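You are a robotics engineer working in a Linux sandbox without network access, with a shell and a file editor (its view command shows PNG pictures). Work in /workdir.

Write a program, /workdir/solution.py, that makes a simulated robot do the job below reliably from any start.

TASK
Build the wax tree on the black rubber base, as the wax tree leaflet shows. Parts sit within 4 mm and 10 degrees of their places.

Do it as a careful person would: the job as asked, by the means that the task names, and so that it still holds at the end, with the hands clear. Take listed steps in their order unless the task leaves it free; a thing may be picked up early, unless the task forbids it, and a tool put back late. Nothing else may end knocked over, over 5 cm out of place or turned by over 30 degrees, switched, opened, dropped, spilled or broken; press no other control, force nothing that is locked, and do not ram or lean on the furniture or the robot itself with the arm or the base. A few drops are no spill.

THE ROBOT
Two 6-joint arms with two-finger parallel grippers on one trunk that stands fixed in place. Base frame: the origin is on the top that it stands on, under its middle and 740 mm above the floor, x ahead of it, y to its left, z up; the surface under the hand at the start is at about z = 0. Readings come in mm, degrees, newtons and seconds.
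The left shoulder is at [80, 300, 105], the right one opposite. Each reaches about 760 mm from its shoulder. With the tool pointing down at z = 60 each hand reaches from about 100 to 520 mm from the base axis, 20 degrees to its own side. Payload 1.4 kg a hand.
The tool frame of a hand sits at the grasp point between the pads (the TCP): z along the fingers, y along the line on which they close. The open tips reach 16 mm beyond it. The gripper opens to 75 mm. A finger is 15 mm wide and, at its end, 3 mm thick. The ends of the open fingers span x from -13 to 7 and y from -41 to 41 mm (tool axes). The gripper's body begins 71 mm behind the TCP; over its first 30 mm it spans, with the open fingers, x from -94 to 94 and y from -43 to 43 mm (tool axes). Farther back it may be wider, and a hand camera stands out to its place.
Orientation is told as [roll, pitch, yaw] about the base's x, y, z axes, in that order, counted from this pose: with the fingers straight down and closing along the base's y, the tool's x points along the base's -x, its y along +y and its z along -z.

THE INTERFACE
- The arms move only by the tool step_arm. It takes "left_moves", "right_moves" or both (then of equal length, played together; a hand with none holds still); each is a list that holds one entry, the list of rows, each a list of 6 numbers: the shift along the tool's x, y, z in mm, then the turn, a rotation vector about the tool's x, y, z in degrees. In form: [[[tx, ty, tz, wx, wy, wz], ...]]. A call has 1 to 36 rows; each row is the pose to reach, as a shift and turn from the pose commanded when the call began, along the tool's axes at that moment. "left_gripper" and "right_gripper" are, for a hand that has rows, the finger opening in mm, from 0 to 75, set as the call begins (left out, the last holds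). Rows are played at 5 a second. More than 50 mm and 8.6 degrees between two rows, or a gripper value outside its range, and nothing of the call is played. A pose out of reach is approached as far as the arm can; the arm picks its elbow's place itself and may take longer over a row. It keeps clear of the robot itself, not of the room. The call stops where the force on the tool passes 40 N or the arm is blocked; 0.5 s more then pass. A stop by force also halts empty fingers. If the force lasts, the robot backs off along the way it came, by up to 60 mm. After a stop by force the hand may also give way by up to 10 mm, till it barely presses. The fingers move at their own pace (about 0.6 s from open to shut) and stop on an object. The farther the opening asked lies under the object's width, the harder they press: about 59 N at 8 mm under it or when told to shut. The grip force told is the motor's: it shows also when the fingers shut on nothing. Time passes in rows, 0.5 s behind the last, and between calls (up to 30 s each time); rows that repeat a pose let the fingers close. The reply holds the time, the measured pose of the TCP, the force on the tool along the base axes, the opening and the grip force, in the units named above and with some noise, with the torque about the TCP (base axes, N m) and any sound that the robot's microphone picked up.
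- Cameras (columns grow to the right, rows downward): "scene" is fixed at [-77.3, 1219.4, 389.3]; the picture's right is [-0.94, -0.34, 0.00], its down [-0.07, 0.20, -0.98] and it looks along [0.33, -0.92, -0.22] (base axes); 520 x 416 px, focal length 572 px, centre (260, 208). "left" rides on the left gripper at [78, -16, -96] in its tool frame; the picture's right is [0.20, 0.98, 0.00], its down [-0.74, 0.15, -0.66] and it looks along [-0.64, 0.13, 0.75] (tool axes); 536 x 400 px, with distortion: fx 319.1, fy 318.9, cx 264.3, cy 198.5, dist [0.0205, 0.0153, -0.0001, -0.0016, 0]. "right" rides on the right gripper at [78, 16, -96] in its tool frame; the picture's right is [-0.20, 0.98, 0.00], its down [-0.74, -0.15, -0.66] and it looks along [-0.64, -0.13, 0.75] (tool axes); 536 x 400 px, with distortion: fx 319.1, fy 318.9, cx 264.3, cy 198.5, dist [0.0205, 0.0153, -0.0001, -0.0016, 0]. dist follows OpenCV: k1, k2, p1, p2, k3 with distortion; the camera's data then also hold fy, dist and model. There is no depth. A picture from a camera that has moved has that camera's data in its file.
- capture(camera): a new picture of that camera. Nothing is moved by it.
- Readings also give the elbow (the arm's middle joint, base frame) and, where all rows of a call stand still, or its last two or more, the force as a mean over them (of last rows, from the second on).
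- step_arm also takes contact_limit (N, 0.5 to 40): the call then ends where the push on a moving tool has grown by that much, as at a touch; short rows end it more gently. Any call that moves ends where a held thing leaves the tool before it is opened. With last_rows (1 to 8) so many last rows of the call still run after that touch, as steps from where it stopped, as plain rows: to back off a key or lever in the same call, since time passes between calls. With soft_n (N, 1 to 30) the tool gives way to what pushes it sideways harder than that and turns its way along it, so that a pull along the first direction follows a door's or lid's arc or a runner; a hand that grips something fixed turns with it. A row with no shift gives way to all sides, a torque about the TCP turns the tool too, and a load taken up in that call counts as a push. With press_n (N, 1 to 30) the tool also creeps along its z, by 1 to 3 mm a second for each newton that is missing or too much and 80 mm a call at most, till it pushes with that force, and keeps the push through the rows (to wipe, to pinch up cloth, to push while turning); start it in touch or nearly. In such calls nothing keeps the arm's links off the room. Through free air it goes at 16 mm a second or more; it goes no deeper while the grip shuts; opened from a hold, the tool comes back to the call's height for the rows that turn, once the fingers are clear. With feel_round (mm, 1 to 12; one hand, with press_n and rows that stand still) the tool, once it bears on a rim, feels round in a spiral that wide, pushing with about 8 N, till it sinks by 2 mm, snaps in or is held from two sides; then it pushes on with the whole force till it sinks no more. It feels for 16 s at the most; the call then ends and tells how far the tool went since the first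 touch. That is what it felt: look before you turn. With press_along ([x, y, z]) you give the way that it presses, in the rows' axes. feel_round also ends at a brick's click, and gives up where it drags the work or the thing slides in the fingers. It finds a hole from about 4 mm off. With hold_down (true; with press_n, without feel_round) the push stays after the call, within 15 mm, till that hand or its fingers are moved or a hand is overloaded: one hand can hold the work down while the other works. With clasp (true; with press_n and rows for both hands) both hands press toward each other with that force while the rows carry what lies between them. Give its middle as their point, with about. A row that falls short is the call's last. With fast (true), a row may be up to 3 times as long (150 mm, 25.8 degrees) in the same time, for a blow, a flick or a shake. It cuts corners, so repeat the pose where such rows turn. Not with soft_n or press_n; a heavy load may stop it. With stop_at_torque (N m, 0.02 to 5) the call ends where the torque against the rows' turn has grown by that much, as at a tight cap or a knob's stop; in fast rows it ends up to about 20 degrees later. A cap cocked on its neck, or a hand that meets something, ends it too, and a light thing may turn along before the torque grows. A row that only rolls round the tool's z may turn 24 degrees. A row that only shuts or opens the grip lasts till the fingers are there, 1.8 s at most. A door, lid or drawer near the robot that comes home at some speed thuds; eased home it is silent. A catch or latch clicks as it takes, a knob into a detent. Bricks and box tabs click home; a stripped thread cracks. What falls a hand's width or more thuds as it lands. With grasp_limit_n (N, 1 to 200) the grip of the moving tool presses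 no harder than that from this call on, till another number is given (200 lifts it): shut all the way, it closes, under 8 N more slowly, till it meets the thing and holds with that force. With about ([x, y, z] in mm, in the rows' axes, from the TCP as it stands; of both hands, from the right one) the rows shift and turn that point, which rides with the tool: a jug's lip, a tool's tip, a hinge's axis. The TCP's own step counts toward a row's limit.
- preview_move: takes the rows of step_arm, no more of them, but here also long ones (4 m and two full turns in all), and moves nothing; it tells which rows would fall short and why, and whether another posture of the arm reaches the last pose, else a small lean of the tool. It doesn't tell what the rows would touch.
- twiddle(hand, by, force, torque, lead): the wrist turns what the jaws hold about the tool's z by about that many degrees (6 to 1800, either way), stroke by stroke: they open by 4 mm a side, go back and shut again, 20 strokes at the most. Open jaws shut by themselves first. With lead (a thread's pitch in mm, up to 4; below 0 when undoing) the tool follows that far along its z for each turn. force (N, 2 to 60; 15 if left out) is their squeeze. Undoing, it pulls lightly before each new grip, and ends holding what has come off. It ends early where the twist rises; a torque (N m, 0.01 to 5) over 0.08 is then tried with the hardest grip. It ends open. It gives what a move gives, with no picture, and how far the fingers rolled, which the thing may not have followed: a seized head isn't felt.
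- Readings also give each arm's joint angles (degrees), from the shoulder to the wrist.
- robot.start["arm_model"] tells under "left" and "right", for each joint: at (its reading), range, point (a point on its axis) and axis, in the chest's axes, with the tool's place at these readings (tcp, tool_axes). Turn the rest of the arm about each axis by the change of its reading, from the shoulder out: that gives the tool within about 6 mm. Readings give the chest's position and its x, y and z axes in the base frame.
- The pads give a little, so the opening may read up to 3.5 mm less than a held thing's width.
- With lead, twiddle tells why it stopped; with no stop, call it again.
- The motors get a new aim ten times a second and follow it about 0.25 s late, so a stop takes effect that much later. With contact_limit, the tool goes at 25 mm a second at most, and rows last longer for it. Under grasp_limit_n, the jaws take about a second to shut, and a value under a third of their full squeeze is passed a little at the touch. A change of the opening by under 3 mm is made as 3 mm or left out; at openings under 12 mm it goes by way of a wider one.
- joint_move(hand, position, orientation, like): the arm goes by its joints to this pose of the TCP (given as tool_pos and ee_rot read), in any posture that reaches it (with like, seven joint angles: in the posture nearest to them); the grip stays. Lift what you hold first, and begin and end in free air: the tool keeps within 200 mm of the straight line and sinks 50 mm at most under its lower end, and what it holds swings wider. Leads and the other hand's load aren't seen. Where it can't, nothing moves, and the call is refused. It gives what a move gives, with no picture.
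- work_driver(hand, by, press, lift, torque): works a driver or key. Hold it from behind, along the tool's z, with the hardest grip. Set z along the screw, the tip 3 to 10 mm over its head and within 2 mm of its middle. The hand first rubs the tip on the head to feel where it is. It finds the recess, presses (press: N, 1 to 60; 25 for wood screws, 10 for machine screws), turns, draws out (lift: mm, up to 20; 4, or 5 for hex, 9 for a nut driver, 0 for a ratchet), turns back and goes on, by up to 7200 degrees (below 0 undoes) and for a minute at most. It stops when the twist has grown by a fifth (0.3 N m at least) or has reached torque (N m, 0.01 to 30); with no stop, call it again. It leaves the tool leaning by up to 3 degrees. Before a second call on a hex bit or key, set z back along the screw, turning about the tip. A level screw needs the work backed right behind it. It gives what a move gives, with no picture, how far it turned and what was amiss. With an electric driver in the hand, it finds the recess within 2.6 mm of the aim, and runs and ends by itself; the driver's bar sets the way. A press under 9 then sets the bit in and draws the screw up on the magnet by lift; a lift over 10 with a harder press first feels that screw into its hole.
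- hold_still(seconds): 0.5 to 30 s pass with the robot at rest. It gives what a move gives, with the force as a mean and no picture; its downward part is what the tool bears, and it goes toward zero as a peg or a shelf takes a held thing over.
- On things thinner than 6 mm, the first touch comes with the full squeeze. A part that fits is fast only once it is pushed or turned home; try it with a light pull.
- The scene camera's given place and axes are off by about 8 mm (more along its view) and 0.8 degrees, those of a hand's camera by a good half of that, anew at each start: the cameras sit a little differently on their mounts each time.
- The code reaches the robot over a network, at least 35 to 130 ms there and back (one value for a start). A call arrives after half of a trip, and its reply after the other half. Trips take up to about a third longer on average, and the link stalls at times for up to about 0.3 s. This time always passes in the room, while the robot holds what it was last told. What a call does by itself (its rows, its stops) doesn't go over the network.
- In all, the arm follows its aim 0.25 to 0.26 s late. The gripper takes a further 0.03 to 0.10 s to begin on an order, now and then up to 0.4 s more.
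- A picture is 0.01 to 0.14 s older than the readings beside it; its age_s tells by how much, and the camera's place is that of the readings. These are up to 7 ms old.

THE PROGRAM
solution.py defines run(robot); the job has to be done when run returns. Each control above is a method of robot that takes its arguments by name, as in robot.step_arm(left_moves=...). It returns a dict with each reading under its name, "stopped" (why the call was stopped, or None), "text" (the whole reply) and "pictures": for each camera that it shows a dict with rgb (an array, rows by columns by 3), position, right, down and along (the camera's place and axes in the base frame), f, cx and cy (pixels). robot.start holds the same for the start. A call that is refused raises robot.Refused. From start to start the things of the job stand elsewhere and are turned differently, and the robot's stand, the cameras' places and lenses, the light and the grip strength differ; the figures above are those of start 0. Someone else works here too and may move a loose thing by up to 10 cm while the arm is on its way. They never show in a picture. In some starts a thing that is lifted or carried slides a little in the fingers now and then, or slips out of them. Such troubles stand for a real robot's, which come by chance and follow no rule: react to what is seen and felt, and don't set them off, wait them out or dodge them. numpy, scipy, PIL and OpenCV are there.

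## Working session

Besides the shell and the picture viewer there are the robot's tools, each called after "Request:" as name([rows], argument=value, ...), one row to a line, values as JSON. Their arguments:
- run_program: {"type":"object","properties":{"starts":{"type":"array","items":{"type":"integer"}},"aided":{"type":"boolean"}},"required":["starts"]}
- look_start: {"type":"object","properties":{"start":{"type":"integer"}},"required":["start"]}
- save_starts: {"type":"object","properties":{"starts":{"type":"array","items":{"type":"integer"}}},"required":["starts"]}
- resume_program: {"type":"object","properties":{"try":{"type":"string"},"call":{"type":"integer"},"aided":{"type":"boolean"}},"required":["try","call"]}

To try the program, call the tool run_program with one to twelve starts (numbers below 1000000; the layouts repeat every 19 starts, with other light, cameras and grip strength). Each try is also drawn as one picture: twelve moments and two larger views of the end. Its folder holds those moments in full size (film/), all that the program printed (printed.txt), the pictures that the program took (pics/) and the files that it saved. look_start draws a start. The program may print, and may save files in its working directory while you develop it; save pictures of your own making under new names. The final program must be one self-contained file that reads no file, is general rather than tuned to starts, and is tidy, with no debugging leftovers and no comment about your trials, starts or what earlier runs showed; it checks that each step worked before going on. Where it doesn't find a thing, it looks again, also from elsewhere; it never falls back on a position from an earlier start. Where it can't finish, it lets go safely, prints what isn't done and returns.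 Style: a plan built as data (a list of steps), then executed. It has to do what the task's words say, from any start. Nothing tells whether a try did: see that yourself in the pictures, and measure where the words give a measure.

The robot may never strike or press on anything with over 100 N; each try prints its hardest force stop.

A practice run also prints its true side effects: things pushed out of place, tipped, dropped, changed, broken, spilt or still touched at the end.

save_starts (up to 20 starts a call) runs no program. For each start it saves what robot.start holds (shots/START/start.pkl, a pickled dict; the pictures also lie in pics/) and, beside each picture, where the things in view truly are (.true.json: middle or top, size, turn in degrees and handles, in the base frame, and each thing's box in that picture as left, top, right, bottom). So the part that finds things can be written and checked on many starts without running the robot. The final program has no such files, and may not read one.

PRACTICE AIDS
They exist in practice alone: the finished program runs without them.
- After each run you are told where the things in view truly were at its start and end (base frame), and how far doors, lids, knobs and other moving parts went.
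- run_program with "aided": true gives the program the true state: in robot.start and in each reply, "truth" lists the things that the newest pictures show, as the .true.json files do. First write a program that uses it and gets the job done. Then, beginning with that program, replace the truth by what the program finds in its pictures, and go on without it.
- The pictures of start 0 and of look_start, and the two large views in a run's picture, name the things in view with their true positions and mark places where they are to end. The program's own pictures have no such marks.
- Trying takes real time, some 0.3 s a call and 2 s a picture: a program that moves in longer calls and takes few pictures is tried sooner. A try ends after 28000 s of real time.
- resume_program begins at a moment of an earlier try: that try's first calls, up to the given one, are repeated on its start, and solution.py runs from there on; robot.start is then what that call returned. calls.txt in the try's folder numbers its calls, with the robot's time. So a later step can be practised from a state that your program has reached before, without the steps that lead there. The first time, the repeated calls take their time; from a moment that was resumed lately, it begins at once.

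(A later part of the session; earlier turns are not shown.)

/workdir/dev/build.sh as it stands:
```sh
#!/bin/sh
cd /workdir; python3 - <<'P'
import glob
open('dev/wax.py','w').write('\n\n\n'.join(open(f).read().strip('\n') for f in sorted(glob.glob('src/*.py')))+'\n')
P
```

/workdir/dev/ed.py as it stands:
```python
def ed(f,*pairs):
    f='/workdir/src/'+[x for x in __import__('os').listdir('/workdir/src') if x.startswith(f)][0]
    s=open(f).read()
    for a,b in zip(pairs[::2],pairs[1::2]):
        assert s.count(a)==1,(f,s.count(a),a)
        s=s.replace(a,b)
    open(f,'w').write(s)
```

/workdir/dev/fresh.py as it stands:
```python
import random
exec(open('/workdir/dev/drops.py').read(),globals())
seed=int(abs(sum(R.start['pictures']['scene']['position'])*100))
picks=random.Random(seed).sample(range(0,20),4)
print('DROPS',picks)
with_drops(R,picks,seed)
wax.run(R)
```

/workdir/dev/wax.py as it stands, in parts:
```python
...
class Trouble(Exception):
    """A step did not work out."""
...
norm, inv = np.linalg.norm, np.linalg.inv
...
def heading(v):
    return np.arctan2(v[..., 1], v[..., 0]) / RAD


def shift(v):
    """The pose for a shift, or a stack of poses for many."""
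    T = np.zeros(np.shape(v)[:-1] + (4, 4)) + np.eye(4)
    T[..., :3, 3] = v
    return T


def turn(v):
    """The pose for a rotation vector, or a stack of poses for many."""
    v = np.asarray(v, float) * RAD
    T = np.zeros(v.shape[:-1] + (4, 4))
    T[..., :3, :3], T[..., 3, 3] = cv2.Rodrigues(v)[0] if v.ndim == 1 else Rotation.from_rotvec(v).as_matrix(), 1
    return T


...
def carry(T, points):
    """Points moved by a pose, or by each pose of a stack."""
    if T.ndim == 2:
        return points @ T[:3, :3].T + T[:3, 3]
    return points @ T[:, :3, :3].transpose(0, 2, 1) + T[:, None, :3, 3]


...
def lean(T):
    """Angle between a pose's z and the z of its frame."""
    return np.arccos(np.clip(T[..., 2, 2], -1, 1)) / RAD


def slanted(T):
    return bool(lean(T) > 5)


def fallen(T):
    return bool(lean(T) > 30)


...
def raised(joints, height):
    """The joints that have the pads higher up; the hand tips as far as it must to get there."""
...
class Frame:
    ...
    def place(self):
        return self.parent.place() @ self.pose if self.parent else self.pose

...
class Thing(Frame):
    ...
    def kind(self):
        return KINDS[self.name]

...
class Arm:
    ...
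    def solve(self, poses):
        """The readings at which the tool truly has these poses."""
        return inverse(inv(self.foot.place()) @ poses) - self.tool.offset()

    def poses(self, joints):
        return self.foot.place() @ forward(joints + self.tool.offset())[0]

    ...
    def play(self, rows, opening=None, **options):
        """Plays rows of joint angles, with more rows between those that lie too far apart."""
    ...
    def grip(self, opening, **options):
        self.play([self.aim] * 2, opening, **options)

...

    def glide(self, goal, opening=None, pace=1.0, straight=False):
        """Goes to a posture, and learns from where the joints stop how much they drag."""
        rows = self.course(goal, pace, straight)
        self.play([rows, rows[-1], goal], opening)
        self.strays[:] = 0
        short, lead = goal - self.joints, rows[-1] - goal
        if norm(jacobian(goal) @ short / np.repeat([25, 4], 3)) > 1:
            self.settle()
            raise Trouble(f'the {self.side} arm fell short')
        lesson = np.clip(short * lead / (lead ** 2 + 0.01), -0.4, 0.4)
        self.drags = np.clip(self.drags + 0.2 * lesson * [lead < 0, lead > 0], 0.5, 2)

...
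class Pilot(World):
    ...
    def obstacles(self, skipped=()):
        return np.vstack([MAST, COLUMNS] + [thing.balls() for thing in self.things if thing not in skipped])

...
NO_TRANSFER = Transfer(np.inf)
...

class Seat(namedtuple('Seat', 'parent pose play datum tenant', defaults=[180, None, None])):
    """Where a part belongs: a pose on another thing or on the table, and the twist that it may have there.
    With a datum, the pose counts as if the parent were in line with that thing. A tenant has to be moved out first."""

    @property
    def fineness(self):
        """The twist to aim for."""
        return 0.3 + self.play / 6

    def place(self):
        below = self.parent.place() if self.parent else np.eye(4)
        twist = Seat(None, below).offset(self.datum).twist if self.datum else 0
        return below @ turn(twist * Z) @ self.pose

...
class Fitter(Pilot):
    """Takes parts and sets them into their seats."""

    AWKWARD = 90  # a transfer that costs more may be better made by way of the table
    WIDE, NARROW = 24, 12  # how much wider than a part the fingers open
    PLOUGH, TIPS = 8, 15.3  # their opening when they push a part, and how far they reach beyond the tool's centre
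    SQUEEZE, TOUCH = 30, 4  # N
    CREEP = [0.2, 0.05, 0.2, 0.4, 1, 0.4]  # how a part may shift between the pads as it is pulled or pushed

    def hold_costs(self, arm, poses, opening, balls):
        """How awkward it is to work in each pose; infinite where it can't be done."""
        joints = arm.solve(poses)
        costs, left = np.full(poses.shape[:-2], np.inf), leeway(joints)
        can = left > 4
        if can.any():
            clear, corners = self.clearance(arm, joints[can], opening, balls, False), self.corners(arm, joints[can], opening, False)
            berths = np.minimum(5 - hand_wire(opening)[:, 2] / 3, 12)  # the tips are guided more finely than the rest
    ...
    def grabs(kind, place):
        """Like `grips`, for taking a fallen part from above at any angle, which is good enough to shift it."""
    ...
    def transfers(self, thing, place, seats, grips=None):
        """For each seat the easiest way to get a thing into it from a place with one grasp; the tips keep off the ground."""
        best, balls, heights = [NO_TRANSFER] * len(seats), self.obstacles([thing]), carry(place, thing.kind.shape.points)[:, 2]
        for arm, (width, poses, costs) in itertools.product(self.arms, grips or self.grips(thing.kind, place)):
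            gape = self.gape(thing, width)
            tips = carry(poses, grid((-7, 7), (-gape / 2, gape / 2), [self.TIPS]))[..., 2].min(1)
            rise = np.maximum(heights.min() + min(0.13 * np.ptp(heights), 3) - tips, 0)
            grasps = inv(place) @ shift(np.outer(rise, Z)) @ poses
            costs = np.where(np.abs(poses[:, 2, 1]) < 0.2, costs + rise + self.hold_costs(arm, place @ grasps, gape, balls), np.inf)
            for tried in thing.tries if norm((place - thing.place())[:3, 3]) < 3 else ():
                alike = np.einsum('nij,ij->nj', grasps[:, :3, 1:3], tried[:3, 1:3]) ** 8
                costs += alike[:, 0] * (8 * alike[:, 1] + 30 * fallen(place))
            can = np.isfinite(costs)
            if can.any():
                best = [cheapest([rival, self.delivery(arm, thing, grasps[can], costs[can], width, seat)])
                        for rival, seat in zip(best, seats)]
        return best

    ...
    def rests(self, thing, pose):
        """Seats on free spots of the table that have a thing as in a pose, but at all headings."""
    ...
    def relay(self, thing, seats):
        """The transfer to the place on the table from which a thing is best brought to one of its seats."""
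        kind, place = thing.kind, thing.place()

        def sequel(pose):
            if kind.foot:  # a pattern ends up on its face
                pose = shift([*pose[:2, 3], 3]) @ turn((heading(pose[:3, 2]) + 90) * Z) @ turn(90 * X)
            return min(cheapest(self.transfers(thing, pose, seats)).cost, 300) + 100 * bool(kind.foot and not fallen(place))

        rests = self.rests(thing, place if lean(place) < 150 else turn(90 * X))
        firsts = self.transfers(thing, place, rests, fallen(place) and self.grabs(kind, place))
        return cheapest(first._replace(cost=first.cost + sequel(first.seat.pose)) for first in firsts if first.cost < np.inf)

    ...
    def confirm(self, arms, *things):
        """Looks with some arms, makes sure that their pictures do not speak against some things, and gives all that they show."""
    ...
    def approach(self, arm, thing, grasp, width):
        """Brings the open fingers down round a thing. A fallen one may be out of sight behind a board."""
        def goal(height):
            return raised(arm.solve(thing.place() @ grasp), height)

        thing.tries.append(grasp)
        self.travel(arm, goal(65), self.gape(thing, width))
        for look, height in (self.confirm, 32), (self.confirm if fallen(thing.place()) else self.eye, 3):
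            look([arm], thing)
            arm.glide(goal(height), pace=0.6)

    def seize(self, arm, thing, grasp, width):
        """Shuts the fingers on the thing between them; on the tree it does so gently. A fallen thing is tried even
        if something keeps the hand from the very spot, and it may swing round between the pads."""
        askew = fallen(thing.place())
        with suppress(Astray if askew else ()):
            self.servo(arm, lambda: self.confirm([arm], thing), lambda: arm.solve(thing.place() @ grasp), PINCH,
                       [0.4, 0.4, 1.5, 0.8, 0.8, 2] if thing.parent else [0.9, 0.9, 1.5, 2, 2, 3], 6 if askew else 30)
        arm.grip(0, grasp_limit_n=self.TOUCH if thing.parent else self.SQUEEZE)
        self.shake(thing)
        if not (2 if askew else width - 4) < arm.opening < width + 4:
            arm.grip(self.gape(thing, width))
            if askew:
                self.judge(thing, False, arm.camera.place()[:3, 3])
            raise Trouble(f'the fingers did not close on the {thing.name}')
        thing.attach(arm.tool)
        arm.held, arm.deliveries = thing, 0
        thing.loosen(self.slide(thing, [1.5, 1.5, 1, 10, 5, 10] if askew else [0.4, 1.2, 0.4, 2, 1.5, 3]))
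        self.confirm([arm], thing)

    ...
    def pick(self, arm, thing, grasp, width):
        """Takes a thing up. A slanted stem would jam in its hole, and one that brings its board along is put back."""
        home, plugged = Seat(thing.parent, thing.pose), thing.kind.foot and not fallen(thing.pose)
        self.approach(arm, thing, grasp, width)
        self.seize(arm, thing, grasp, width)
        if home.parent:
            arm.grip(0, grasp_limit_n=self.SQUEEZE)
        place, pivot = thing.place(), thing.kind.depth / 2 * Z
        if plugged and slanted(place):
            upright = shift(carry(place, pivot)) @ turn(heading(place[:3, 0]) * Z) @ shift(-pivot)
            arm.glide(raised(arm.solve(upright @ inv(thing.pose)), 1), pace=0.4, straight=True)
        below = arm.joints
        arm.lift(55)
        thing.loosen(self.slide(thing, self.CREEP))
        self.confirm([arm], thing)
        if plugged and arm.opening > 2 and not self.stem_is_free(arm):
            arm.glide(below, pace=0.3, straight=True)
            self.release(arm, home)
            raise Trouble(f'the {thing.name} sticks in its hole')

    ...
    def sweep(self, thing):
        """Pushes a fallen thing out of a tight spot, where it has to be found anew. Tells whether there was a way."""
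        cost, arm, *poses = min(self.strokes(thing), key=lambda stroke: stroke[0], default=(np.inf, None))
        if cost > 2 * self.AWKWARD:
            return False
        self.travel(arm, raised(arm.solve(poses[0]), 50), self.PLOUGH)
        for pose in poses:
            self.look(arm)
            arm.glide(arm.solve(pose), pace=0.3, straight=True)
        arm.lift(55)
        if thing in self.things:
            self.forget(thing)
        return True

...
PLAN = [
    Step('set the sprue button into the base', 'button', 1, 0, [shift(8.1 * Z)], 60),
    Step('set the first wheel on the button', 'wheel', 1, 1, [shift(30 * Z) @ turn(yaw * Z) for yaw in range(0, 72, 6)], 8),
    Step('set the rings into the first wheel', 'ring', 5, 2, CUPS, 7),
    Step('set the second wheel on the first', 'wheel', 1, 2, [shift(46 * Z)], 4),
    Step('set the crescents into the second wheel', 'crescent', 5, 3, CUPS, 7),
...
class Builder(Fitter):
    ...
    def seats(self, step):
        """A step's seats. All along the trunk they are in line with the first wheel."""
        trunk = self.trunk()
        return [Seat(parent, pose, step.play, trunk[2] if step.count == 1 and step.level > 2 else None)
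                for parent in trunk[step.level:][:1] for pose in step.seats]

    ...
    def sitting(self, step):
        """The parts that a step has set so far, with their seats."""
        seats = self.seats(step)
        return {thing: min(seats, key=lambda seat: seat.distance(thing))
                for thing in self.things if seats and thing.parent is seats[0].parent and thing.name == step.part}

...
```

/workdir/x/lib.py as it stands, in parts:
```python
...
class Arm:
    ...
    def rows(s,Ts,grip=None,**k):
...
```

View /workdir/v/a.png

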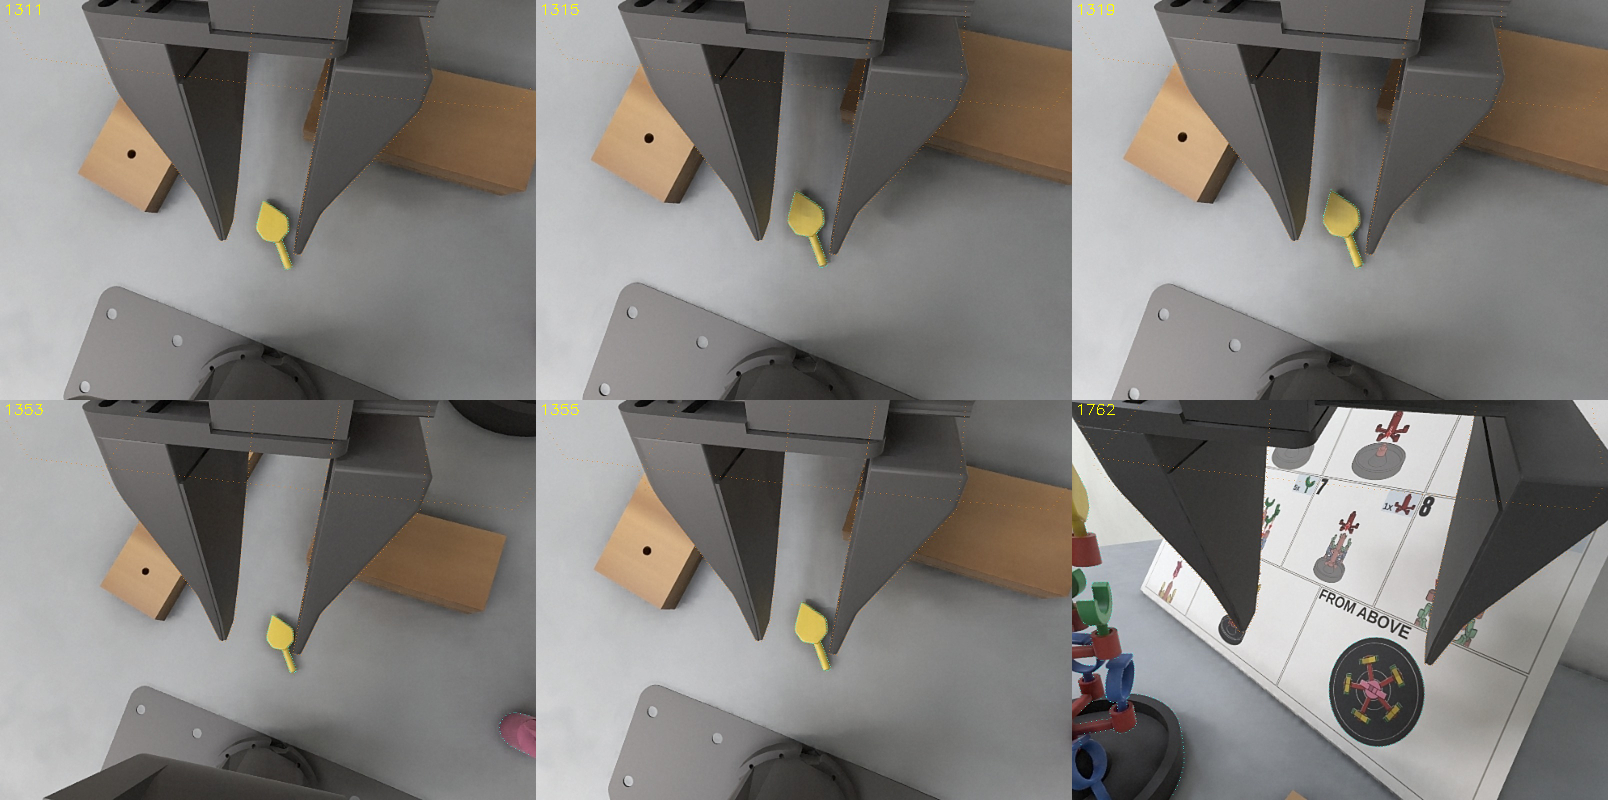

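```bash
cd /workdir/dev; cat > e53.py <<'EOF'
from ed import ed
ed('f_','''    def glide(self, goal, opening=None, pace=1.0, straight=False):''','''    def glide(self, goal, opening=None, pace=1.0, straight=False, **options):''',
'''        self.play([rows, rows[-1], goal], opening)
''','''        self.play([rows, rows[-1], goal], opening, **options)
''')
ed('i_','''class Seat(namedtuple(''','''def erect(kind, place):
    """The place from which a part is drawn up: a slanted stem would jam in its hole."""
    if not kind.foot or fallen(place):
        return place
    pivot = kind.depth / 2 * Z
    return shift(carry(place, pivot)) @ turn(heading(place[:3, 0]) * Z) @ shift(-pivot)


class Seat(namedtuple(''',
'''    SQUEEZE, TOUCH = 30, 4  # N
''','''    SQUEEZE, TOUCH = 30, 4  # N
    GROPING = {'contact_limit': 25}  # for moves down among the boards
''',
'''        best, balls, heights = [NO_TRANSFER] * len(seats), self.obstacles([thing]), carry(place, thing.kind.shape.points)[:, 2]
''','''        best, balls, heights = [NO_TRANSFER] * len(seats), self.obstacles([thing]), carry(place, thing.kind.shape.points)[:, 2]
        stages = np.array([[place], [erect(thing.kind, place)]])
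''',
'''            costs = np.where(np.abs(poses[:, 2, 1]) < 0.2, costs + rise + self.hold_costs(arm, place @ grasps, gape, balls), np.inf)
''','''            costs = np.where(np.abs(poses[:, 2, 1]) < 0.2, costs + rise, np.inf) + self.hold_costs(arm, stages @ grasps, gape, balls).max(0)
''',
'''        """The transfer to the place on the table from which a thing is best brought to one of its seats."""
''','''        """The transfer to the place on the table from which a thing is best brought to one of its seats.
        A pattern is tipped as it is put down, so that it ends up on its face."""
''',
'''            if kind.foot:  # a pattern ends up on its face
''','''            if kind.foot:
''',
'''        rests = self.rests(thing, place if lean(place) < 150 else turn(90 * X))
        firsts = self.transfers(thing, place, rests, fallen(place) and self.grabs(kind, place))
''','''        tipped = turn(np.copysign(30 * bool(kind.foot), place[2, 1]) * np.cross(place[:3, 1], Z)) @ place
        firsts = self.transfers(thing, place, self.rests(thing, tipped), fallen(place) and self.grabs(kind, place))
''',
'''        for look, height in (self.confirm, 32), (self.confirm if fallen(thing.place()) else self.eye, 3):
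            look([arm], thing)
            arm.glide(goal(height), pace=0.6)
''','''        self.confirm([arm], thing)
        arm.glide(goal(32), pace=0.6)
        look, options = (self.confirm, self.GROPING) if fallen(thing.place()) else (self.eye, {})
        look([arm], thing)
        arm.glide(goal(3), pace=0.6, **options)
''',
'''        """Takes a thing up. A slanted stem would jam in its hole, and one that brings its board along is put back."""
''','''        """Takes a thing up. A pattern that brings its board along is put back."""
''',
'''        place, pivot = thing.place(), thing.kind.depth / 2 * Z
        if plugged and slanted(place):
            upright = shift(carry(place, pivot)) @ turn(heading(place[:3, 0]) * Z) @ shift(-pivot)
            arm.glide(raised(arm.solve(upright @ inv(thing.pose)), 1), pace=0.4, straight=True)
''','''        if plugged and slanted(thing.place()):
            arm.glide(raised(arm.solve(erect(thing.kind, thing.place()) @ inv(thing.pose)), 1), pace=0.4, straight=True)
''',
'''            arm.glide(arm.solve(pose), pace=0.3, straight=True)
''','''            arm.glide(arm.solve(pose), pace=0.3, straight=True, **self.GROPING)
''')
EOF
python3 e53.py && sh build.sh; wc -l wax.py
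cat > drops.py <<'EOF'
import random
def with_drops(R,picks,seed):
    """lets the part go late in the lift or early in the carry, at the given fresh picks"""
    rnd=random.Random(seed);opk=Fitter.pick;og=Arm.glide;seen=[];due=[]
    def pick(s,arm,t,g,w):
        fresh=not t.parent and not fallen(t.pose)
        n=sum(len(s.sitting(st)) for st in PLAN)
        opk(s,arm,t,g,w)
        if fresh and n in picks and n not in seen:
            seen.append(n);due[:]=[arm]
    def glide(a,g,*b,**k):
        if due and a is due[0] and a.held:
            due.clear()
            if rnd.random()<.45:
                far=norm((a.poses(g)-a.poses(a.joints))[:3,3])
                og(a,a.joints+min(rnd.uniform(10,70)/far,.8)*(g-a.joints),*b,**k)
            print('   !! DROP',R.n,a.held.name,a.held.place()[:3,3]);a.grip(a.opening+12);raise Trouble('dropped on purpose')
        og(a,g,*b,**k)
    Fitter.pick=pick;Arm.glide=glide
EOF
sed -i 's/range(0,20),4)/range(0,20),5)/' fresh.py
echo "[('059_start110',548,3,1),('059_start115',558,3,1),('059_start116',702,5,1)]" > job.txt; ls ../runs/059_start110/ck_548.pkl ../runs/059_start115/ck_558.pkl ../runs/059_start116/ck_702.pkl
```

```text
2166 wax.py
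../runs/059_start110/ck_548.pkl
../runs/059_start115/ck_558.pkl
../runs/059_start116/ck_702.pkl
```

Request:
resume_program(try="059_start110", call=548, aided=true)

```text
start 110: the program ran to its end; ended at 1234 s after 332 calls; force stops 0; side effects: none; picture: runs/060_start110/film.png
truly, at the start (base frame, mm): rubber sprue base middle [361.0, -64.0, 13.0], turned 62.0 degrees; wax sprue button middle [180.0, -46.0, 21.0], turned -107.0 degrees; wax runner wheel middle [169.0, 235.0, 29.0], turned -19.0 degrees; wax ring pattern middle [185.0, -277.0, 24.0], turned -79.0 degrees; wax ring pattern middle [230.0, -269.0, 24.0], turned -79.0 degrees; wax ring pattern middle [276.0, -260.0, 24.0], turned -79.0 degrees; wax ring pattern middle [321.0, -252.0, 24.0], turned -79.0 degrees; wax ring pattern middle [366.0, -243.0, 24.0], turned -79.0 degrees; wax runner wheel middle [362.0, 285.0, 29.0], turned -110.0 degrees; wax crescent pattern middle [176.0, -228.0, 20.0], turned -79.0 degrees; wax crescent pattern middle [266.0, -211.0, 20.0], turned -79.0 degrees; wax crescent pattern middle [312.0, -203.0, 20.0], turned -79.0 degrees; wax crescent pattern middle [357.0, -194.0, 20.0], turned -79.0 degrees; wax runner wheel middle [521.0, 291.0, 29.0], turned -105.0 degrees; wax star pattern middle [255.0, -127.0, 8.0], turned -6.0 degrees; pronged bar middle [350.0, -374.0, 9.0], turned 0.0 degrees
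truly, at the end (base frame, mm): rubber sprue base middle [361.0, -64.0, 13.0], turned 62.0 degrees; wax sprue button middle [361.0, -64.0, 29.0], turned 174.0 degrees; wax runner wheel middle [169.0, 235.0, 29.0], turned -19.0 degrees; wax ring pattern middle [332.0, -75.0, 60.0], turned 112.0 degrees; wax ring pattern middle [362.0, -95.0, 60.0], turned 4.0 degrees; wax ring pattern middle [377.0, -38.0, 60.0], turned -28.0 degrees; wax ring pattern middle [391.0, -71.0, 60.0], turned 76.0 degrees; wax ring pattern middle [341.0, -40.0, 60.0], turned 38.0 degrees; wax runner wheel middle [362.0, -61.0, 67.0], turned 148.0 degrees; wax crescent pattern middle [177.0, -228.0, 20.0], turned -79.0 degrees; wax crescent pattern middle [222.0, -219.0, 20.0], turned -79.0 degrees; wax crescent pattern middle [267.0, -211.0, 20.0], turned -79.0 degrees; wax crescent pattern middle [312.0, -202.0, 20.0], turned -79.0 degrees; wax crescent pattern middle [358.0, -194.0, 20.0], turned -79.0 degrees; wax runner wheel middle [521.0, 291.0, 29.0], turned -105.0 degrees; wax drop pattern middle [176.0, 68.0, 24.0], turned -86.0 degrees
```

Request:
resume_program(try="059_start115", call=558, aided=true)

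```text
start 115: the program ran to its end; ended at 1031 s after 213 calls; force stops 0; side effects: none; picture: runs/061_start115/film.png
truly, at the start (base frame, mm): rubber sprue base middle [365.0, 10.0, 13.0], turned -90.0 degrees; wax sprue button middle [408.0, 95.0, 21.0], turned 163.0 degrees; wax runner wheel middle [198.0, 305.0, 29.0], turned -34.0 degrees; wax ring pattern middle [182.0, -194.0, 24.0], turned -82.0 degrees; wax ring pattern middle [228.0, -188.0, 24.0], turned -82.0 degrees; wax ring pattern middle [273.0, -182.0, 24.0], turned -82.0 degrees; wax ring pattern middle [319.0, -176.0, 24.0], turned -82.0 degrees; wax ring pattern middle [364.0, -170.0, 24.0], turned -82.0 degrees; wax runner wheel middle [154.0, 172.0, 29.0], turned -49.0 degrees; wax crescent pattern middle [221.0, -138.0, 20.0], turned -82.0 degrees; wax crescent pattern middle [267.0, -132.0, 20.0], turned -82.0 degrees; wax crescent pattern middle [312.0, -126.0, 20.0], turned -82.0 degrees; wax crescent pattern middle [358.0, -120.0, 20.0], turned -82.0 degrees; wax runner wheel middle [327.0, 329.0, 29.0], turned 153.0 degrees; wax drop pattern middle [258.0, 176.0, 24.0], turned -94.0 degrees; wax drop pattern middle [396.0, 166.0, 24.0], turned -94.0 degrees
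truly, at the end (base frame, mm): rubber sprue base middle [365.0, 10.0, 13.0], turned -90.0 degrees; wax sprue button middle [365.0, 10.0, 29.0], turned -172.0 degrees; wax runner wheel middle [198.0, 305.0, 29.0], turned -34.0 degrees; wax ring pattern middle [392.0, 25.0, 60.0], turned -64.0 degrees; wax ring pattern middle [334.0, 16.0, 60.0], turned -100.0 degrees; wax ring pattern middle [385.0, -11.0, 60.0], turned -141.0 degrees; wax ring pattern middle [361.0, 40.0, 60.0], turned 179.0 degrees; wax ring pattern middle [349.0, -15.0, 60.0], turned 148.0 degrees; wax runner wheel middle [154.0, 172.0, 29.0], turned -49.0 degrees; wax crescent pattern middle [222.0, -138.0, 20.0], turned -82.0 degrees; wax crescent pattern middle [267.0, -132.0, 20.0], turned -82.0 degrees; wax crescent pattern middle [313.0, -126.0, 20.0], turned -82.0 degrees; wax crescent pattern middle [358.0, -120.0, 20.0], turned -82.0 degrees; wax runner wheel middle [367.0, 8.0, 67.0], turned 45.0 degrees; wax drop pattern middle [258.0, 176.0, 24.0], turned -94.0 degrees; wax drop pattern middle [304.0, 172.0, 24.0], turned -94.0 degrees
```

Request:
resume_program(try="059_start116", call=702, aided=true)

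```text
start 116: the program ran to its end; ended at 1298 s after 227 calls; force stops 0; side effects: none; picture: runs/062_start116/film.png
truly, at the start (base frame, mm): rubber sprue base middle [375.0, 365.0, 13.0], turned 49.0 degrees; wax sprue button middle [103.0, 146.0, 21.0], turned 23.0 degrees; wax ring pattern middle [282.0, 132.0, 24.0], turned -83.0 degrees; wax ring pattern middle [327.0, 137.0, 24.0], turned -83.0 degrees; wax ring pattern middle [373.0, 143.0, 24.0], turned -83.0 degrees; wax ring pattern middle [419.0, 148.0, 24.0], turned -83.0 degrees; wax ring pattern middle [464.0, 153.0, 24.0], turned -83.0 degrees; wax runner wheel middle [295.0, 592.0, 29.0], turned -88.0 degrees; wax crescent pattern middle [276.0, 182.0, 20.0], turned -83.0 degrees; wax crescent pattern middle [322.0, 187.0, 20.0], turned -83.0 degrees; wax crescent pattern middle [367.0, 192.0, 20.0], turned -83.0 degrees; wax crescent pattern middle [413.0, 198.0, 20.0], turned -83.0 degrees; wax crescent pattern middle [459.0, 203.0, 20.0], turned -83.0 degrees; wax runner wheel middle [416.0, 628.0, 29.0], turned -83.0 degrees; wax drop pattern middle [283.0, 492.0, 24.0], turned -90.0 degrees; wax drop pattern middle [329.0, 492.0, 24.0], turned -90.0 degrees
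truly, at the end (base frame, mm): rubber sprue base middle [375.0, 365.0, 13.0], turned 50.0 degrees; wax sprue button middle [374.0, 365.0, 28.0], turned -179.0 degrees; wax runner wheel middle [302.0, 361.0, 18.0], turned -113.0 degrees; wax ring pattern middle [400.0, 381.0, 60.0], turned -59.0 degrees; wax ring pattern middle [399.0, 345.0, 60.0], turned 57.0 degrees; wax ring pattern middle [364.0, 393.0, 60.0], turned 21.0 degrees; wax ring pattern middle [343.0, 364.0, 60.0], turned 85.0 degrees; wax ring pattern middle [363.0, 335.0, 60.0], turned -16.0 degrees; wax runner wheel middle [373.0, 368.0, 66.0], turned -163.0 degrees; wax crescent pattern middle [364.0, 336.0, 102.0], turned 159.0 degrees; wax crescent pattern middle [322.0, 187.0, 20.0], turned -83.0 degrees; wax crescent pattern middle [343.0, 365.0, 102.0], turned -96.0 degrees; wax crescent pattern middle [365.0, 393.0, 102.0], turned 30.0 degrees; wax crescent pattern middle [398.0, 347.0, 102.0], turned 56.0 degrees; wax runner wheel middle [371.0, 365.0, 112.0], turned -91.0 degrees; wax drop pattern middle [283.0, 492.0, 24.0], turned -90.0 degrees
```

```bash
cd /workdir; cat > dev/pk.sh <<'EOF'
#!/bin/sh
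# pk.sh run start [from [to]]: picks and troubles
grep -E '^[0-9]+ t|Trying|SWEEP|PICK|DROP |choose|moved|Not done' /workdir/runs/$(printf %03d $1)_start$2/printed.txt | sed -E 's/(width [0-9]+)\.[0-9]*/\1/' | cut -c1-125 | awk -v a=${3:-0} -v b=${4:-99999} '/^[0-9]+ t/{n=$1;next} /^PICK/{n=$2} n<a||n>b{next} /^choose/{c=$3" "$4;next} {print (/^PICK/?"":n" ")$0" "c; c=""}'
EOF
chmod +x dev/pk.sh; dev/pk.sh 60 110; echo; dev/pk.sh 61 115; echo; dev/pk.sh 62 116
```

```text
PICK 548 right ring(136.2,-510.5,10.5 y23 l91.0 e2 m0) width 6 tilt 106 53 relay
PICK 572 right ring(83.0,-473.9,9.7 y-29 l89.3 e6 m0) width 7 tilt 89 52 relay
PICK 592 right ring(164.4,-403.4,10.3 y-40 l89.5 e7 m0) width 16 tilt 90 60 relay
597 Trying again: the right arm does not reach its goal. 
PICK 604 right ring(165.0,-404.3,8.9 y44 l88.2 e8 m0) width 10 tilt 88 61 relay
PICK 630 right ring(167.6,-401.3,11.0 y-138 l94.7 e9 m0) width 6 tilt 95 56 relay
PICK 651 right ring(80.7,-455.5,12.5 y-28 l94.1 e10 m0) width 24 tilt -87 61 relay
654 Trying again: the ring is not where it should be. 
PICK 658 right ring(83.6,-454.6,10.5 y-29 l90.1 e10 m0) width 10 tilt 76 56 relay
PICK 679 right ring(155.9,-405.9,6.8 y4 l62.2 e10 m0) width 17 tilt 62 55 relay
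683 Trying again: the ring is not where it should be. 
PICK 688 right ring(159.1,-406.3,5.9 y50 l56.5 e10 m0) width 6 tilt 26 12 5.4
711 Trying again: the ring sits badly in the hand. 
716 Trying again: stopped in row 7 (right hand): the held thing left the tool; the commanded pose is now the measured one. 
PICK 732 right ring(151.2,-468.0,10.2 y-91 l92.0 e2 m0) width 6 tilt 92 51 relay
742 Trying again: stopped in row 6 (right hand): the held thing left the tool; the commanded pose is now the measured one. 
PICK 756 right ring(148.4,-477.9,12.4 y-131 l94.0 e2 m0) width 6 tilt 94 51 relay
PICK 777 right ring(186.9,-514.9,12.3 y118 l93.7 e3 m0) width 15 tilt 94 57 relay
798 Trying again: the ring is not where it should be. 
PICK 825 right ring(113.4,-122.3,1.4 y109 l83.1 e2 m0) width 22 tilt 54 41 8.2

PICK 558 left ring(318.3,383.0,9.0 y80 l89.0 e7 m0) width 6 tilt -89 92 relay
PICK 581 left ring(334.0,351.2,10.7 y67 l90.6 e8 m0) width 6 tilt -91 92 relay
PICK 604 left ring(324.9,386.0,12.2 y-83 l90.5 e10 m0) width 6 tilt -91 92 relay
PICK 626 left ring(321.6,387.4,12.6 y-152 l100.0 e11 m0) width 15 tilt -100 99 relay
PICK 655 left ring(326.2,382.6,15.5 y-162 l118.3 e12 m0) width 22 tilt 103 97 relay
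658 Trying again: the ring is not where it should be. 
664    !! SWEEP 664 ring(327.9,382.0,14.1 y-171 l110.7 e12 m0) (-38, 'left', array([319., 391.,  16.]), array([344., 298.,  16.]) 
PICK 676 left ring(339.6,17.0,41.0 y81 l7.2 e16 m0) width 6 tilt 20 18 5.7
PICK 731 left ring(371.6,355.6,3.1 y-23 l85.6 e2 m0) width 22 tilt 57 49 5.7

    !! SWEEP 702 crescent(320.4,221.3,2.5 y-84 l87.8 e2 m0) (-17, 'left', array([280., 217.,  17.]), array([357., 237.,  17.]) 
PICK 713 left crescent(371.0,259.0,2.1 y-38 l87.4 e2 m0) width 23 tilt -73 97 relay
PICK 733 left crescent(359.9,332.0,86.4 y162 l0.4 e13 m0) width 6 tilt 40 20 5.5
PICK 779 left crescent(183.5,491.5,3.0 y-127 l88.8 e6 m0) width 23 tilt 62 46 5.1
863 Trying again: the crescent does not find its seat. 
```

```bash
cd /workdir/dev; cat > e54.py <<'EOF'
from ed import ed
ed('i_','''        A pattern is tipped as it is put down, so that it ends up on its face."""
        kind, place = thing.kind, thing.place()
''','''        A pattern whose faces are upright is laid on its edge; any other ends up on its face."""
        kind, place = thing.kind, thing.place()
        edgewise = kind.foot and abs(place[2, 1]) < 0.25
''','''            if kind.foot:
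                pose = shift([*pose''','''            if kind.foot and not edgewise:
                pose = shift([*pose''',
'''        tipped = turn(np.copysign(30 * bool(kind.foot), place[2, 1]) * np.cross(place[:3, 1], Z)) @ place
        firsts = self.transfers(thing, place, self.rests(thing, tipped), fallen(place) and self.grabs(kind, place))
''','''        rests = self.rests(thing, tipped(*ON_EDGE) if edgewise else place)
        firsts = self.transfers(thing, place, rests, fallen(place) and self.grabs(kind, place))
''',
'''turn((heading(pose[:3, 2]) + 90) * Z) @ turn(90 * X)''','''turn((heading(pose[:3, 2]) + 90) * Z) @ tipped(*ON_FACE)''',
'''                tipped = lean(inv(level) @ seat.place()) * bool(thing.kind.foot)''','''                tipping = lean(inv(level) @ seat.place()) * bool(thing.kind.foot)''',
'''max(1.5 + 2 * tipped, 2.5)''','''max(1.5 + 2 * tipping, 2.5)''',
'''or tipped > 0.9''','''or tipping > 0.9''')
ed('b_','''ALL_ROUND = ()
''','''ALL_ROUND = ()
ON_FACE, ON_EDGE, ON_HEAD = (90, 0), (71, 90), (180, 0)
''','''180, 5, [(90, 0), (71, 90)], grips''','''180, 5, [ON_FACE, ON_EDGE], grips''')
ed('a_','''def motion(six):''','''def tipped(tilt, roll):
    return turn(tilt * X) @ turn(roll * Z)


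def motion(six):''')
ed('g_','''[(180, 0), *itertools''','''[ON_HEAD, *itertools''','''            pose = turn(tilt * X) @ turn(roll * Z)
''','''            pose = tipped(tilt, roll)
''')
EOF
python3 e54.py && sh build.sh; wc -l wax.py
```

```text
2172 wax.py
```

Request:
resume_program(try="059_start110", call=548, aided=true)

```text
start 110: the program ran to its end; ended at 1645 s after 663 calls; force stops 1, the hardest at 40 N; side effects: none; picture: runs/063_start110/film.png
truly, at the start (base frame, mm): rubber sprue base middle [361.0, -64.0, 13.0], turned 62.0 degrees; wax sprue button middle [180.0, -46.0, 21.0], turned -107.0 degrees; wax runner wheel middle [169.0, 235.0, 29.0], turned -19.0 degrees; wax ring pattern middle [185.0, -277.0, 24.0], turned -79.0 degrees; wax ring pattern middle [230.0, -269.0, 24.0], turned -79.0 degrees; wax ring pattern middle [276.0, -260.0, 24.0], turned -79.0 degrees; wax ring pattern middle [321.0, -252.0, 24.0], turned -79.0 degrees; wax ring pattern middle [366.0, -243.0, 24.0], turned -79.0 degrees; wax runner wheel middle [362.0, 285.0, 29.0], turned -110.0 degrees; wax crescent pattern middle [176.0, -228.0, 20.0], turned -79.0 degrees; wax crescent pattern middle [266.0, -211.0, 20.0], turned -79.0 degrees; wax crescent pattern middle [312.0, -203.0, 20.0], turned -79.0 degrees; wax crescent pattern middle [357.0, -194.0, 20.0], turned -79.0 degrees; wax runner wheel middle [521.0, 291.0, 29.0], turned -105.0 degrees; wax star pattern middle [255.0, -127.0, 8.0], turned -6.0 degrees; pronged bar middle [350.0, -374.0, 9.0], turned 0.0 degrees
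truly, at the end (base frame, mm): rubber sprue base middle [361.0, -64.0, 13.0], turned 62.0 degrees; wax sprue button middle [361.0, -64.0, 29.0], turned 174.0 degrees; wax runner wheel middle [169.0, 235.0, 29.0], turned -19.0 degrees; wax ring pattern middle [332.0, -75.0, 60.0], turned 112.0 degrees; wax ring pattern middle [377.0, -38.0, 60.0], turned -28.0 degrees; wax ring pattern middle [391.0, -71.0, 60.0], turned 76.0 degrees; wax ring pattern middle [341.0, -40.0, 60.0], turned 38.0 degrees; wax runner wheel middle [362.0, -61.0, 67.0], turned 148.0 degrees; wax crescent pattern middle [177.0, -228.0, 20.0], turned -79.0 degrees; wax crescent pattern middle [222.0, -219.0, 20.0], turned -79.0 degrees; wax crescent pattern middle [267.0, -211.0, 20.0], turned -79.0 degrees; wax crescent pattern middle [312.0, -202.0, 20.0], turned -79.0 degrees; wax crescent pattern middle [358.0, -194.0, 20.0], turned -79.0 degrees; wax runner wheel middle [521.0, 291.0, 29.0], turned -105.0 degrees; wax drop pattern middle [313.0, 76.0, 24.0], turned -86.0 degrees; wax drop pattern middle [359.0, 79.0, 24.0], turned -86.0 degrees
```

Request:
resume_program(try="059_start115", call=558, aided=true)

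```text
start 115: the program ran to its end; ended at 1431 s after 492 calls; force stops 0; side effects: none; picture: runs/064_start115/film.png
truly, at the start (base frame, mm): rubber sprue base middle [365.0, 10.0, 13.0], turned -90.0 degrees; wax sprue button middle [408.0, 95.0, 21.0], turned 163.0 degrees; wax runner wheel middle [198.0, 305.0, 29.0], turned -34.0 degrees; wax ring pattern middle [182.0, -194.0, 24.0], turned -82.0 degrees; wax ring pattern middle [228.0, -188.0, 24.0], turned -82.0 degrees; wax ring pattern middle [273.0, -182.0, 24.0], turned -82.0 degrees; wax ring pattern middle [319.0, -176.0, 24.0], turned -82.0 degrees; wax ring pattern middle [364.0, -170.0, 24.0], turned -82.0 degrees; wax runner wheel middle [154.0, 172.0, 29.0], turned -49.0 degrees; wax crescent pattern middle [221.0, -138.0, 20.0], turned -82.0 degrees; wax crescent pattern middle [267.0, -132.0, 20.0], turned -82.0 degrees; wax crescent pattern middle [312.0, -126.0, 20.0], turned -82.0 degrees; wax crescent pattern middle [358.0, -120.0, 20.0], turned -82.0 degrees; wax runner wheel middle [327.0, 329.0, 29.0], turned 153.0 degrees; wax drop pattern middle [258.0, 176.0, 24.0], turned -94.0 degrees; wax drop pattern middle [396.0, 166.0, 24.0], turned -94.0 degrees
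truly, at the end (base frame, mm): rubber sprue base middle [365.0, 10.0, 13.0], turned -90.0 degrees; wax sprue button middle [365.0, 10.0, 29.0], turned -172.0 degrees; wax runner wheel middle [198.0, 305.0, 29.0], turned -34.0 degrees; wax ring pattern middle [393.0, 22.0, 60.0], turned -66.0 degrees; wax ring pattern middle [335.0, 15.0, 60.0], turned -101.0 degrees; wax ring pattern middle [386.0, -13.0, 60.0], turned -134.0 degrees; wax ring pattern middle [363.0, 41.0, 60.0], turned -177.0 degrees; wax ring pattern middle [350.0, -17.0, 60.0], turned 155.0 degrees; wax runner wheel middle [154.0, 172.0, 29.0], turned -49.0 degrees; wax crescent pattern middle [222.0, -138.0, 20.0], turned -82.0 degrees; wax crescent pattern middle [267.0, -132.0, 20.0], turned -82.0 degrees; wax crescent pattern middle [313.0, -126.0, 20.0], turned -82.0 degrees; wax crescent pattern middle [358.0, -120.0, 20.0], turned -82.0 degrees; wax runner wheel middle [367.0, 8.0, 67.0], turned 42.0 degrees; wax drop pattern middle [258.0, 176.0, 24.0], turned -94.0 degrees; wax drop pattern middle [304.0, 172.0, 24.0], turned -94.0 degrees
```

```bash
cd /workdir; dev/pk.sh 63 110; echo; dev/pk.sh 64 115
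```

```text
PICK 548 right ring(136.2,-510.5,10.5 y23 l91.0 e2 m0) width 10 tilt -91 16 relay
PICK 570 right ring(161.0,-534.8,3.2 y-115 l81.2 e4 m0) width 6 tilt -81 14 relay
PICK 590 right ring(161.0,-534.6,2.9 y-112 l80.5 e5 m0) width 7 tilt -80 14 relay
PICK 610 right ring(157.8,-535.7,2.9 y-111 l80.2 e5 m0) width 7 tilt -80 14 relay
PICK 639 right ring(160.6,-535.6,2.9 y-119 l80.7 e5 m0) width 7 tilt -81 14 relay
PICK 659 right ring(159.4,-535.8,2.7 y-112 l81.0 e5 m0) width 6 tilt -81 14 relay
PICK 681 right ring(157.4,-533.9,3.0 y-106 l82.2 e5 m0) width 6 tilt -82 14 relay
PICK 701 right ring(157.4,-534.2,2.9 y-111 l81.1 e5 m0) width 6 tilt -81 14 relay
PICK 727 right ring(157.4,-533.4,3.2 y-113 l81.5 e5 m0) width 6 tilt -81 14 relay
PICK 753 right ring(158.2,-534.5,2.8 y-110 l79.7 e5 m0) width 7 tilt -80 14 relay
PICK 773 right ring(157.1,-535.4,3.0 y-110 l81.9 e5 m0) width 6 tilt -82 14 relay
PICK 793 right ring(157.4,-535.1,3.0 y-110 l81.2 e5 m0) width 6 tilt -81 14 relay
PICK 819 right ring(160.1,-533.4,2.6 y-112 l80.9 e5 m0) width 7 tilt -81 14 relay
PICK 841 right ring(158.9,-534.0,2.8 y-108 l82.1 e5 m0) width 6 tilt -82 14 relay
PICK 861 right ring(153.5,-535.5,2.7 y-111 l81.0 e5 m0) width 6 tilt -81 14 relay
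PICK 881 right ring(155.4,-535.6,2.8 y-110 l81.2 e5 m0) width 6 tilt -81 14 relay
PICK 901 right ring(154.6,-536.1,2.6 y-111 l81.5 e5 m0) width 6 tilt -81 14 relay
PICK 930 right ring(153.5,-536.2,2.9 y-107 l83.2 e5 m0) width 6 tilt -83 14 relay
PICK 959 right ring(153.7,-534.5,2.7 y-111 l78.6 e5 m0) width 7 tilt -79 14 relay
PICK 979 right ring(155.6,-535.2,2.9 y-109 l81.3 e5 m0) width 6 tilt -81 14 relay
PICK 999 right ring(155.6,-535.5,2.9 y-108 l81.5 e5 m0) width 6 tilt -82 14 relay
PICK 1019 right ring(154.6,-533.9,2.8 y-112 l81.7 e5 m0) width 6 tilt -82 14 relay
PICK 1048 right ring(153.8,-534.6,3.2 y-112 l79.7 e5 m0) width 7 tilt -80 14 relay
PICK 1068 right ring(152.7,-536.1,3.2 y-108 l81.3 e5 m0) width 6 tilt -81 14 relay
1076 Trying again: stopped in row 1 (right hand): the force on the tool passed its limit at 40 N (the readings are from after the  
PICK 1086 right ring(152.3,-540.6,4.6 y-108 l87.4 e6 m0) width 23 tilt -87 22 relay
1105 Trying again: the ring is not where it should be. 
PICK 1125 right ring(172.8,-516.3,9.9 y-113 l90.2 e2 m0) width 6 tilt -90 14 relay
PICK 1146 right ring(145.9,-536.0,2.9 y-112 l80.8 e4 m0) width 7 tilt -81 14 relay
PICK 1166 right ring(149.5,-535.1,2.7 y-112 l82.8 e5 m0) width 6 tilt -83 14 relay
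PICK 1186 right ring(151.8,-534.9,2.6 y-114 l80.9 e5 m0) width 7 tilt -81 14 relay
1208 Not done ['set the rings into the first wheel', 'set the second wheel on the first', 'set the crescents into the second wheel 

PICK 558 left ring(318.3,383.0,9.0 y80 l89.0 e7 m0) width 6 tilt -89 19 relay
PICK 578 left ring(320.0,378.5,3.6 y73 l82.3 e7 m0) width 6 tilt -82 18 relay
PICK 600 left ring(276.6,234.3,4.2 y-94 l82.4 e7 m0) width 6 tilt -82 19 relay
PICK 622 left ring(320.4,259.5,4.3 y-96 l83.5 e8 m0) width 6 tilt -83 19 relay
PICK 642 left ring(320.0,262.6,3.5 y-97 l83.2 e8 m0) width 6 tilt 83 19 relay
PICK 665 left ring(269.3,388.4,3.3 y122 l78.5 e10 m0) width 7 tilt -79 19 relay
PICK 688 left ring(328.2,350.0,3.3 y-69 l82.6 e12 m0) width 6 tilt -83 19 relay
PICK 708 left ring(321.3,379.9,3.1 y74 l81.5 e12 m0) width 6 tilt -82 19 relay
PICK 732 left ring(319.5,377.8,3.5 y77 l82.1 e12 m0) width 6 tilt -82 19 relay
PICK 752 left ring(322.3,377.0,2.8 y76 l78.4 e12 m0) width 7 tilt -78 19 relay
PICK 772 left ring(320.2,377.4,2.4 y77 l81.7 e12 m0) width 6 tilt -82 19 relay
PICK 794 left ring(320.9,377.8,3.6 y76 l80.1 e12 m0) width 7 tilt -80 19 relay
PICK 814 left ring(319.7,378.1,3.8 y78 l82.7 e12 m0) width 6 tilt -83 19 relay
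PICK 836 left ring(320.2,375.6,3.4 y77 l79.5 e12 m0) width 7 tilt -80 19 relay
PICK 862 left ring(330.8,341.9,3.6 y-42 l88.6 e12 m0) width 6 tilt -89 19 relay
PICK 882 left ring(328.4,348.1,3.6 y-67 l81.6 e12 m0) width 6 tilt -82 19 relay
PICK 904 left ring(318.7,382.4,3.2 y81 l78.5 e12 m0) width 7 tilt -78 19 relay
PICK 926 left ring(319.3,381.4,3.4 y78 l79.4 e12 m0) width 7 tilt -79 19 relay
PICK 946 left ring(319.5,380.0,3.3 y82 l83.3 e12 m0) width 6 tilt -83 19 relay
956 Trying again: stopped in row 9 (left hand): the held thing left the tool; the commanded pose is now the measured one. 
PICK 966 left ring(339.2,18.1,41.0 y81 l7.2 e16 m0) width 6 tilt 20 18 6.2
PICK 1000 left ring(335.7,382.7,3.9 y7 l85.9 e2 m0) width 22 tilt 55 44 5.6
```

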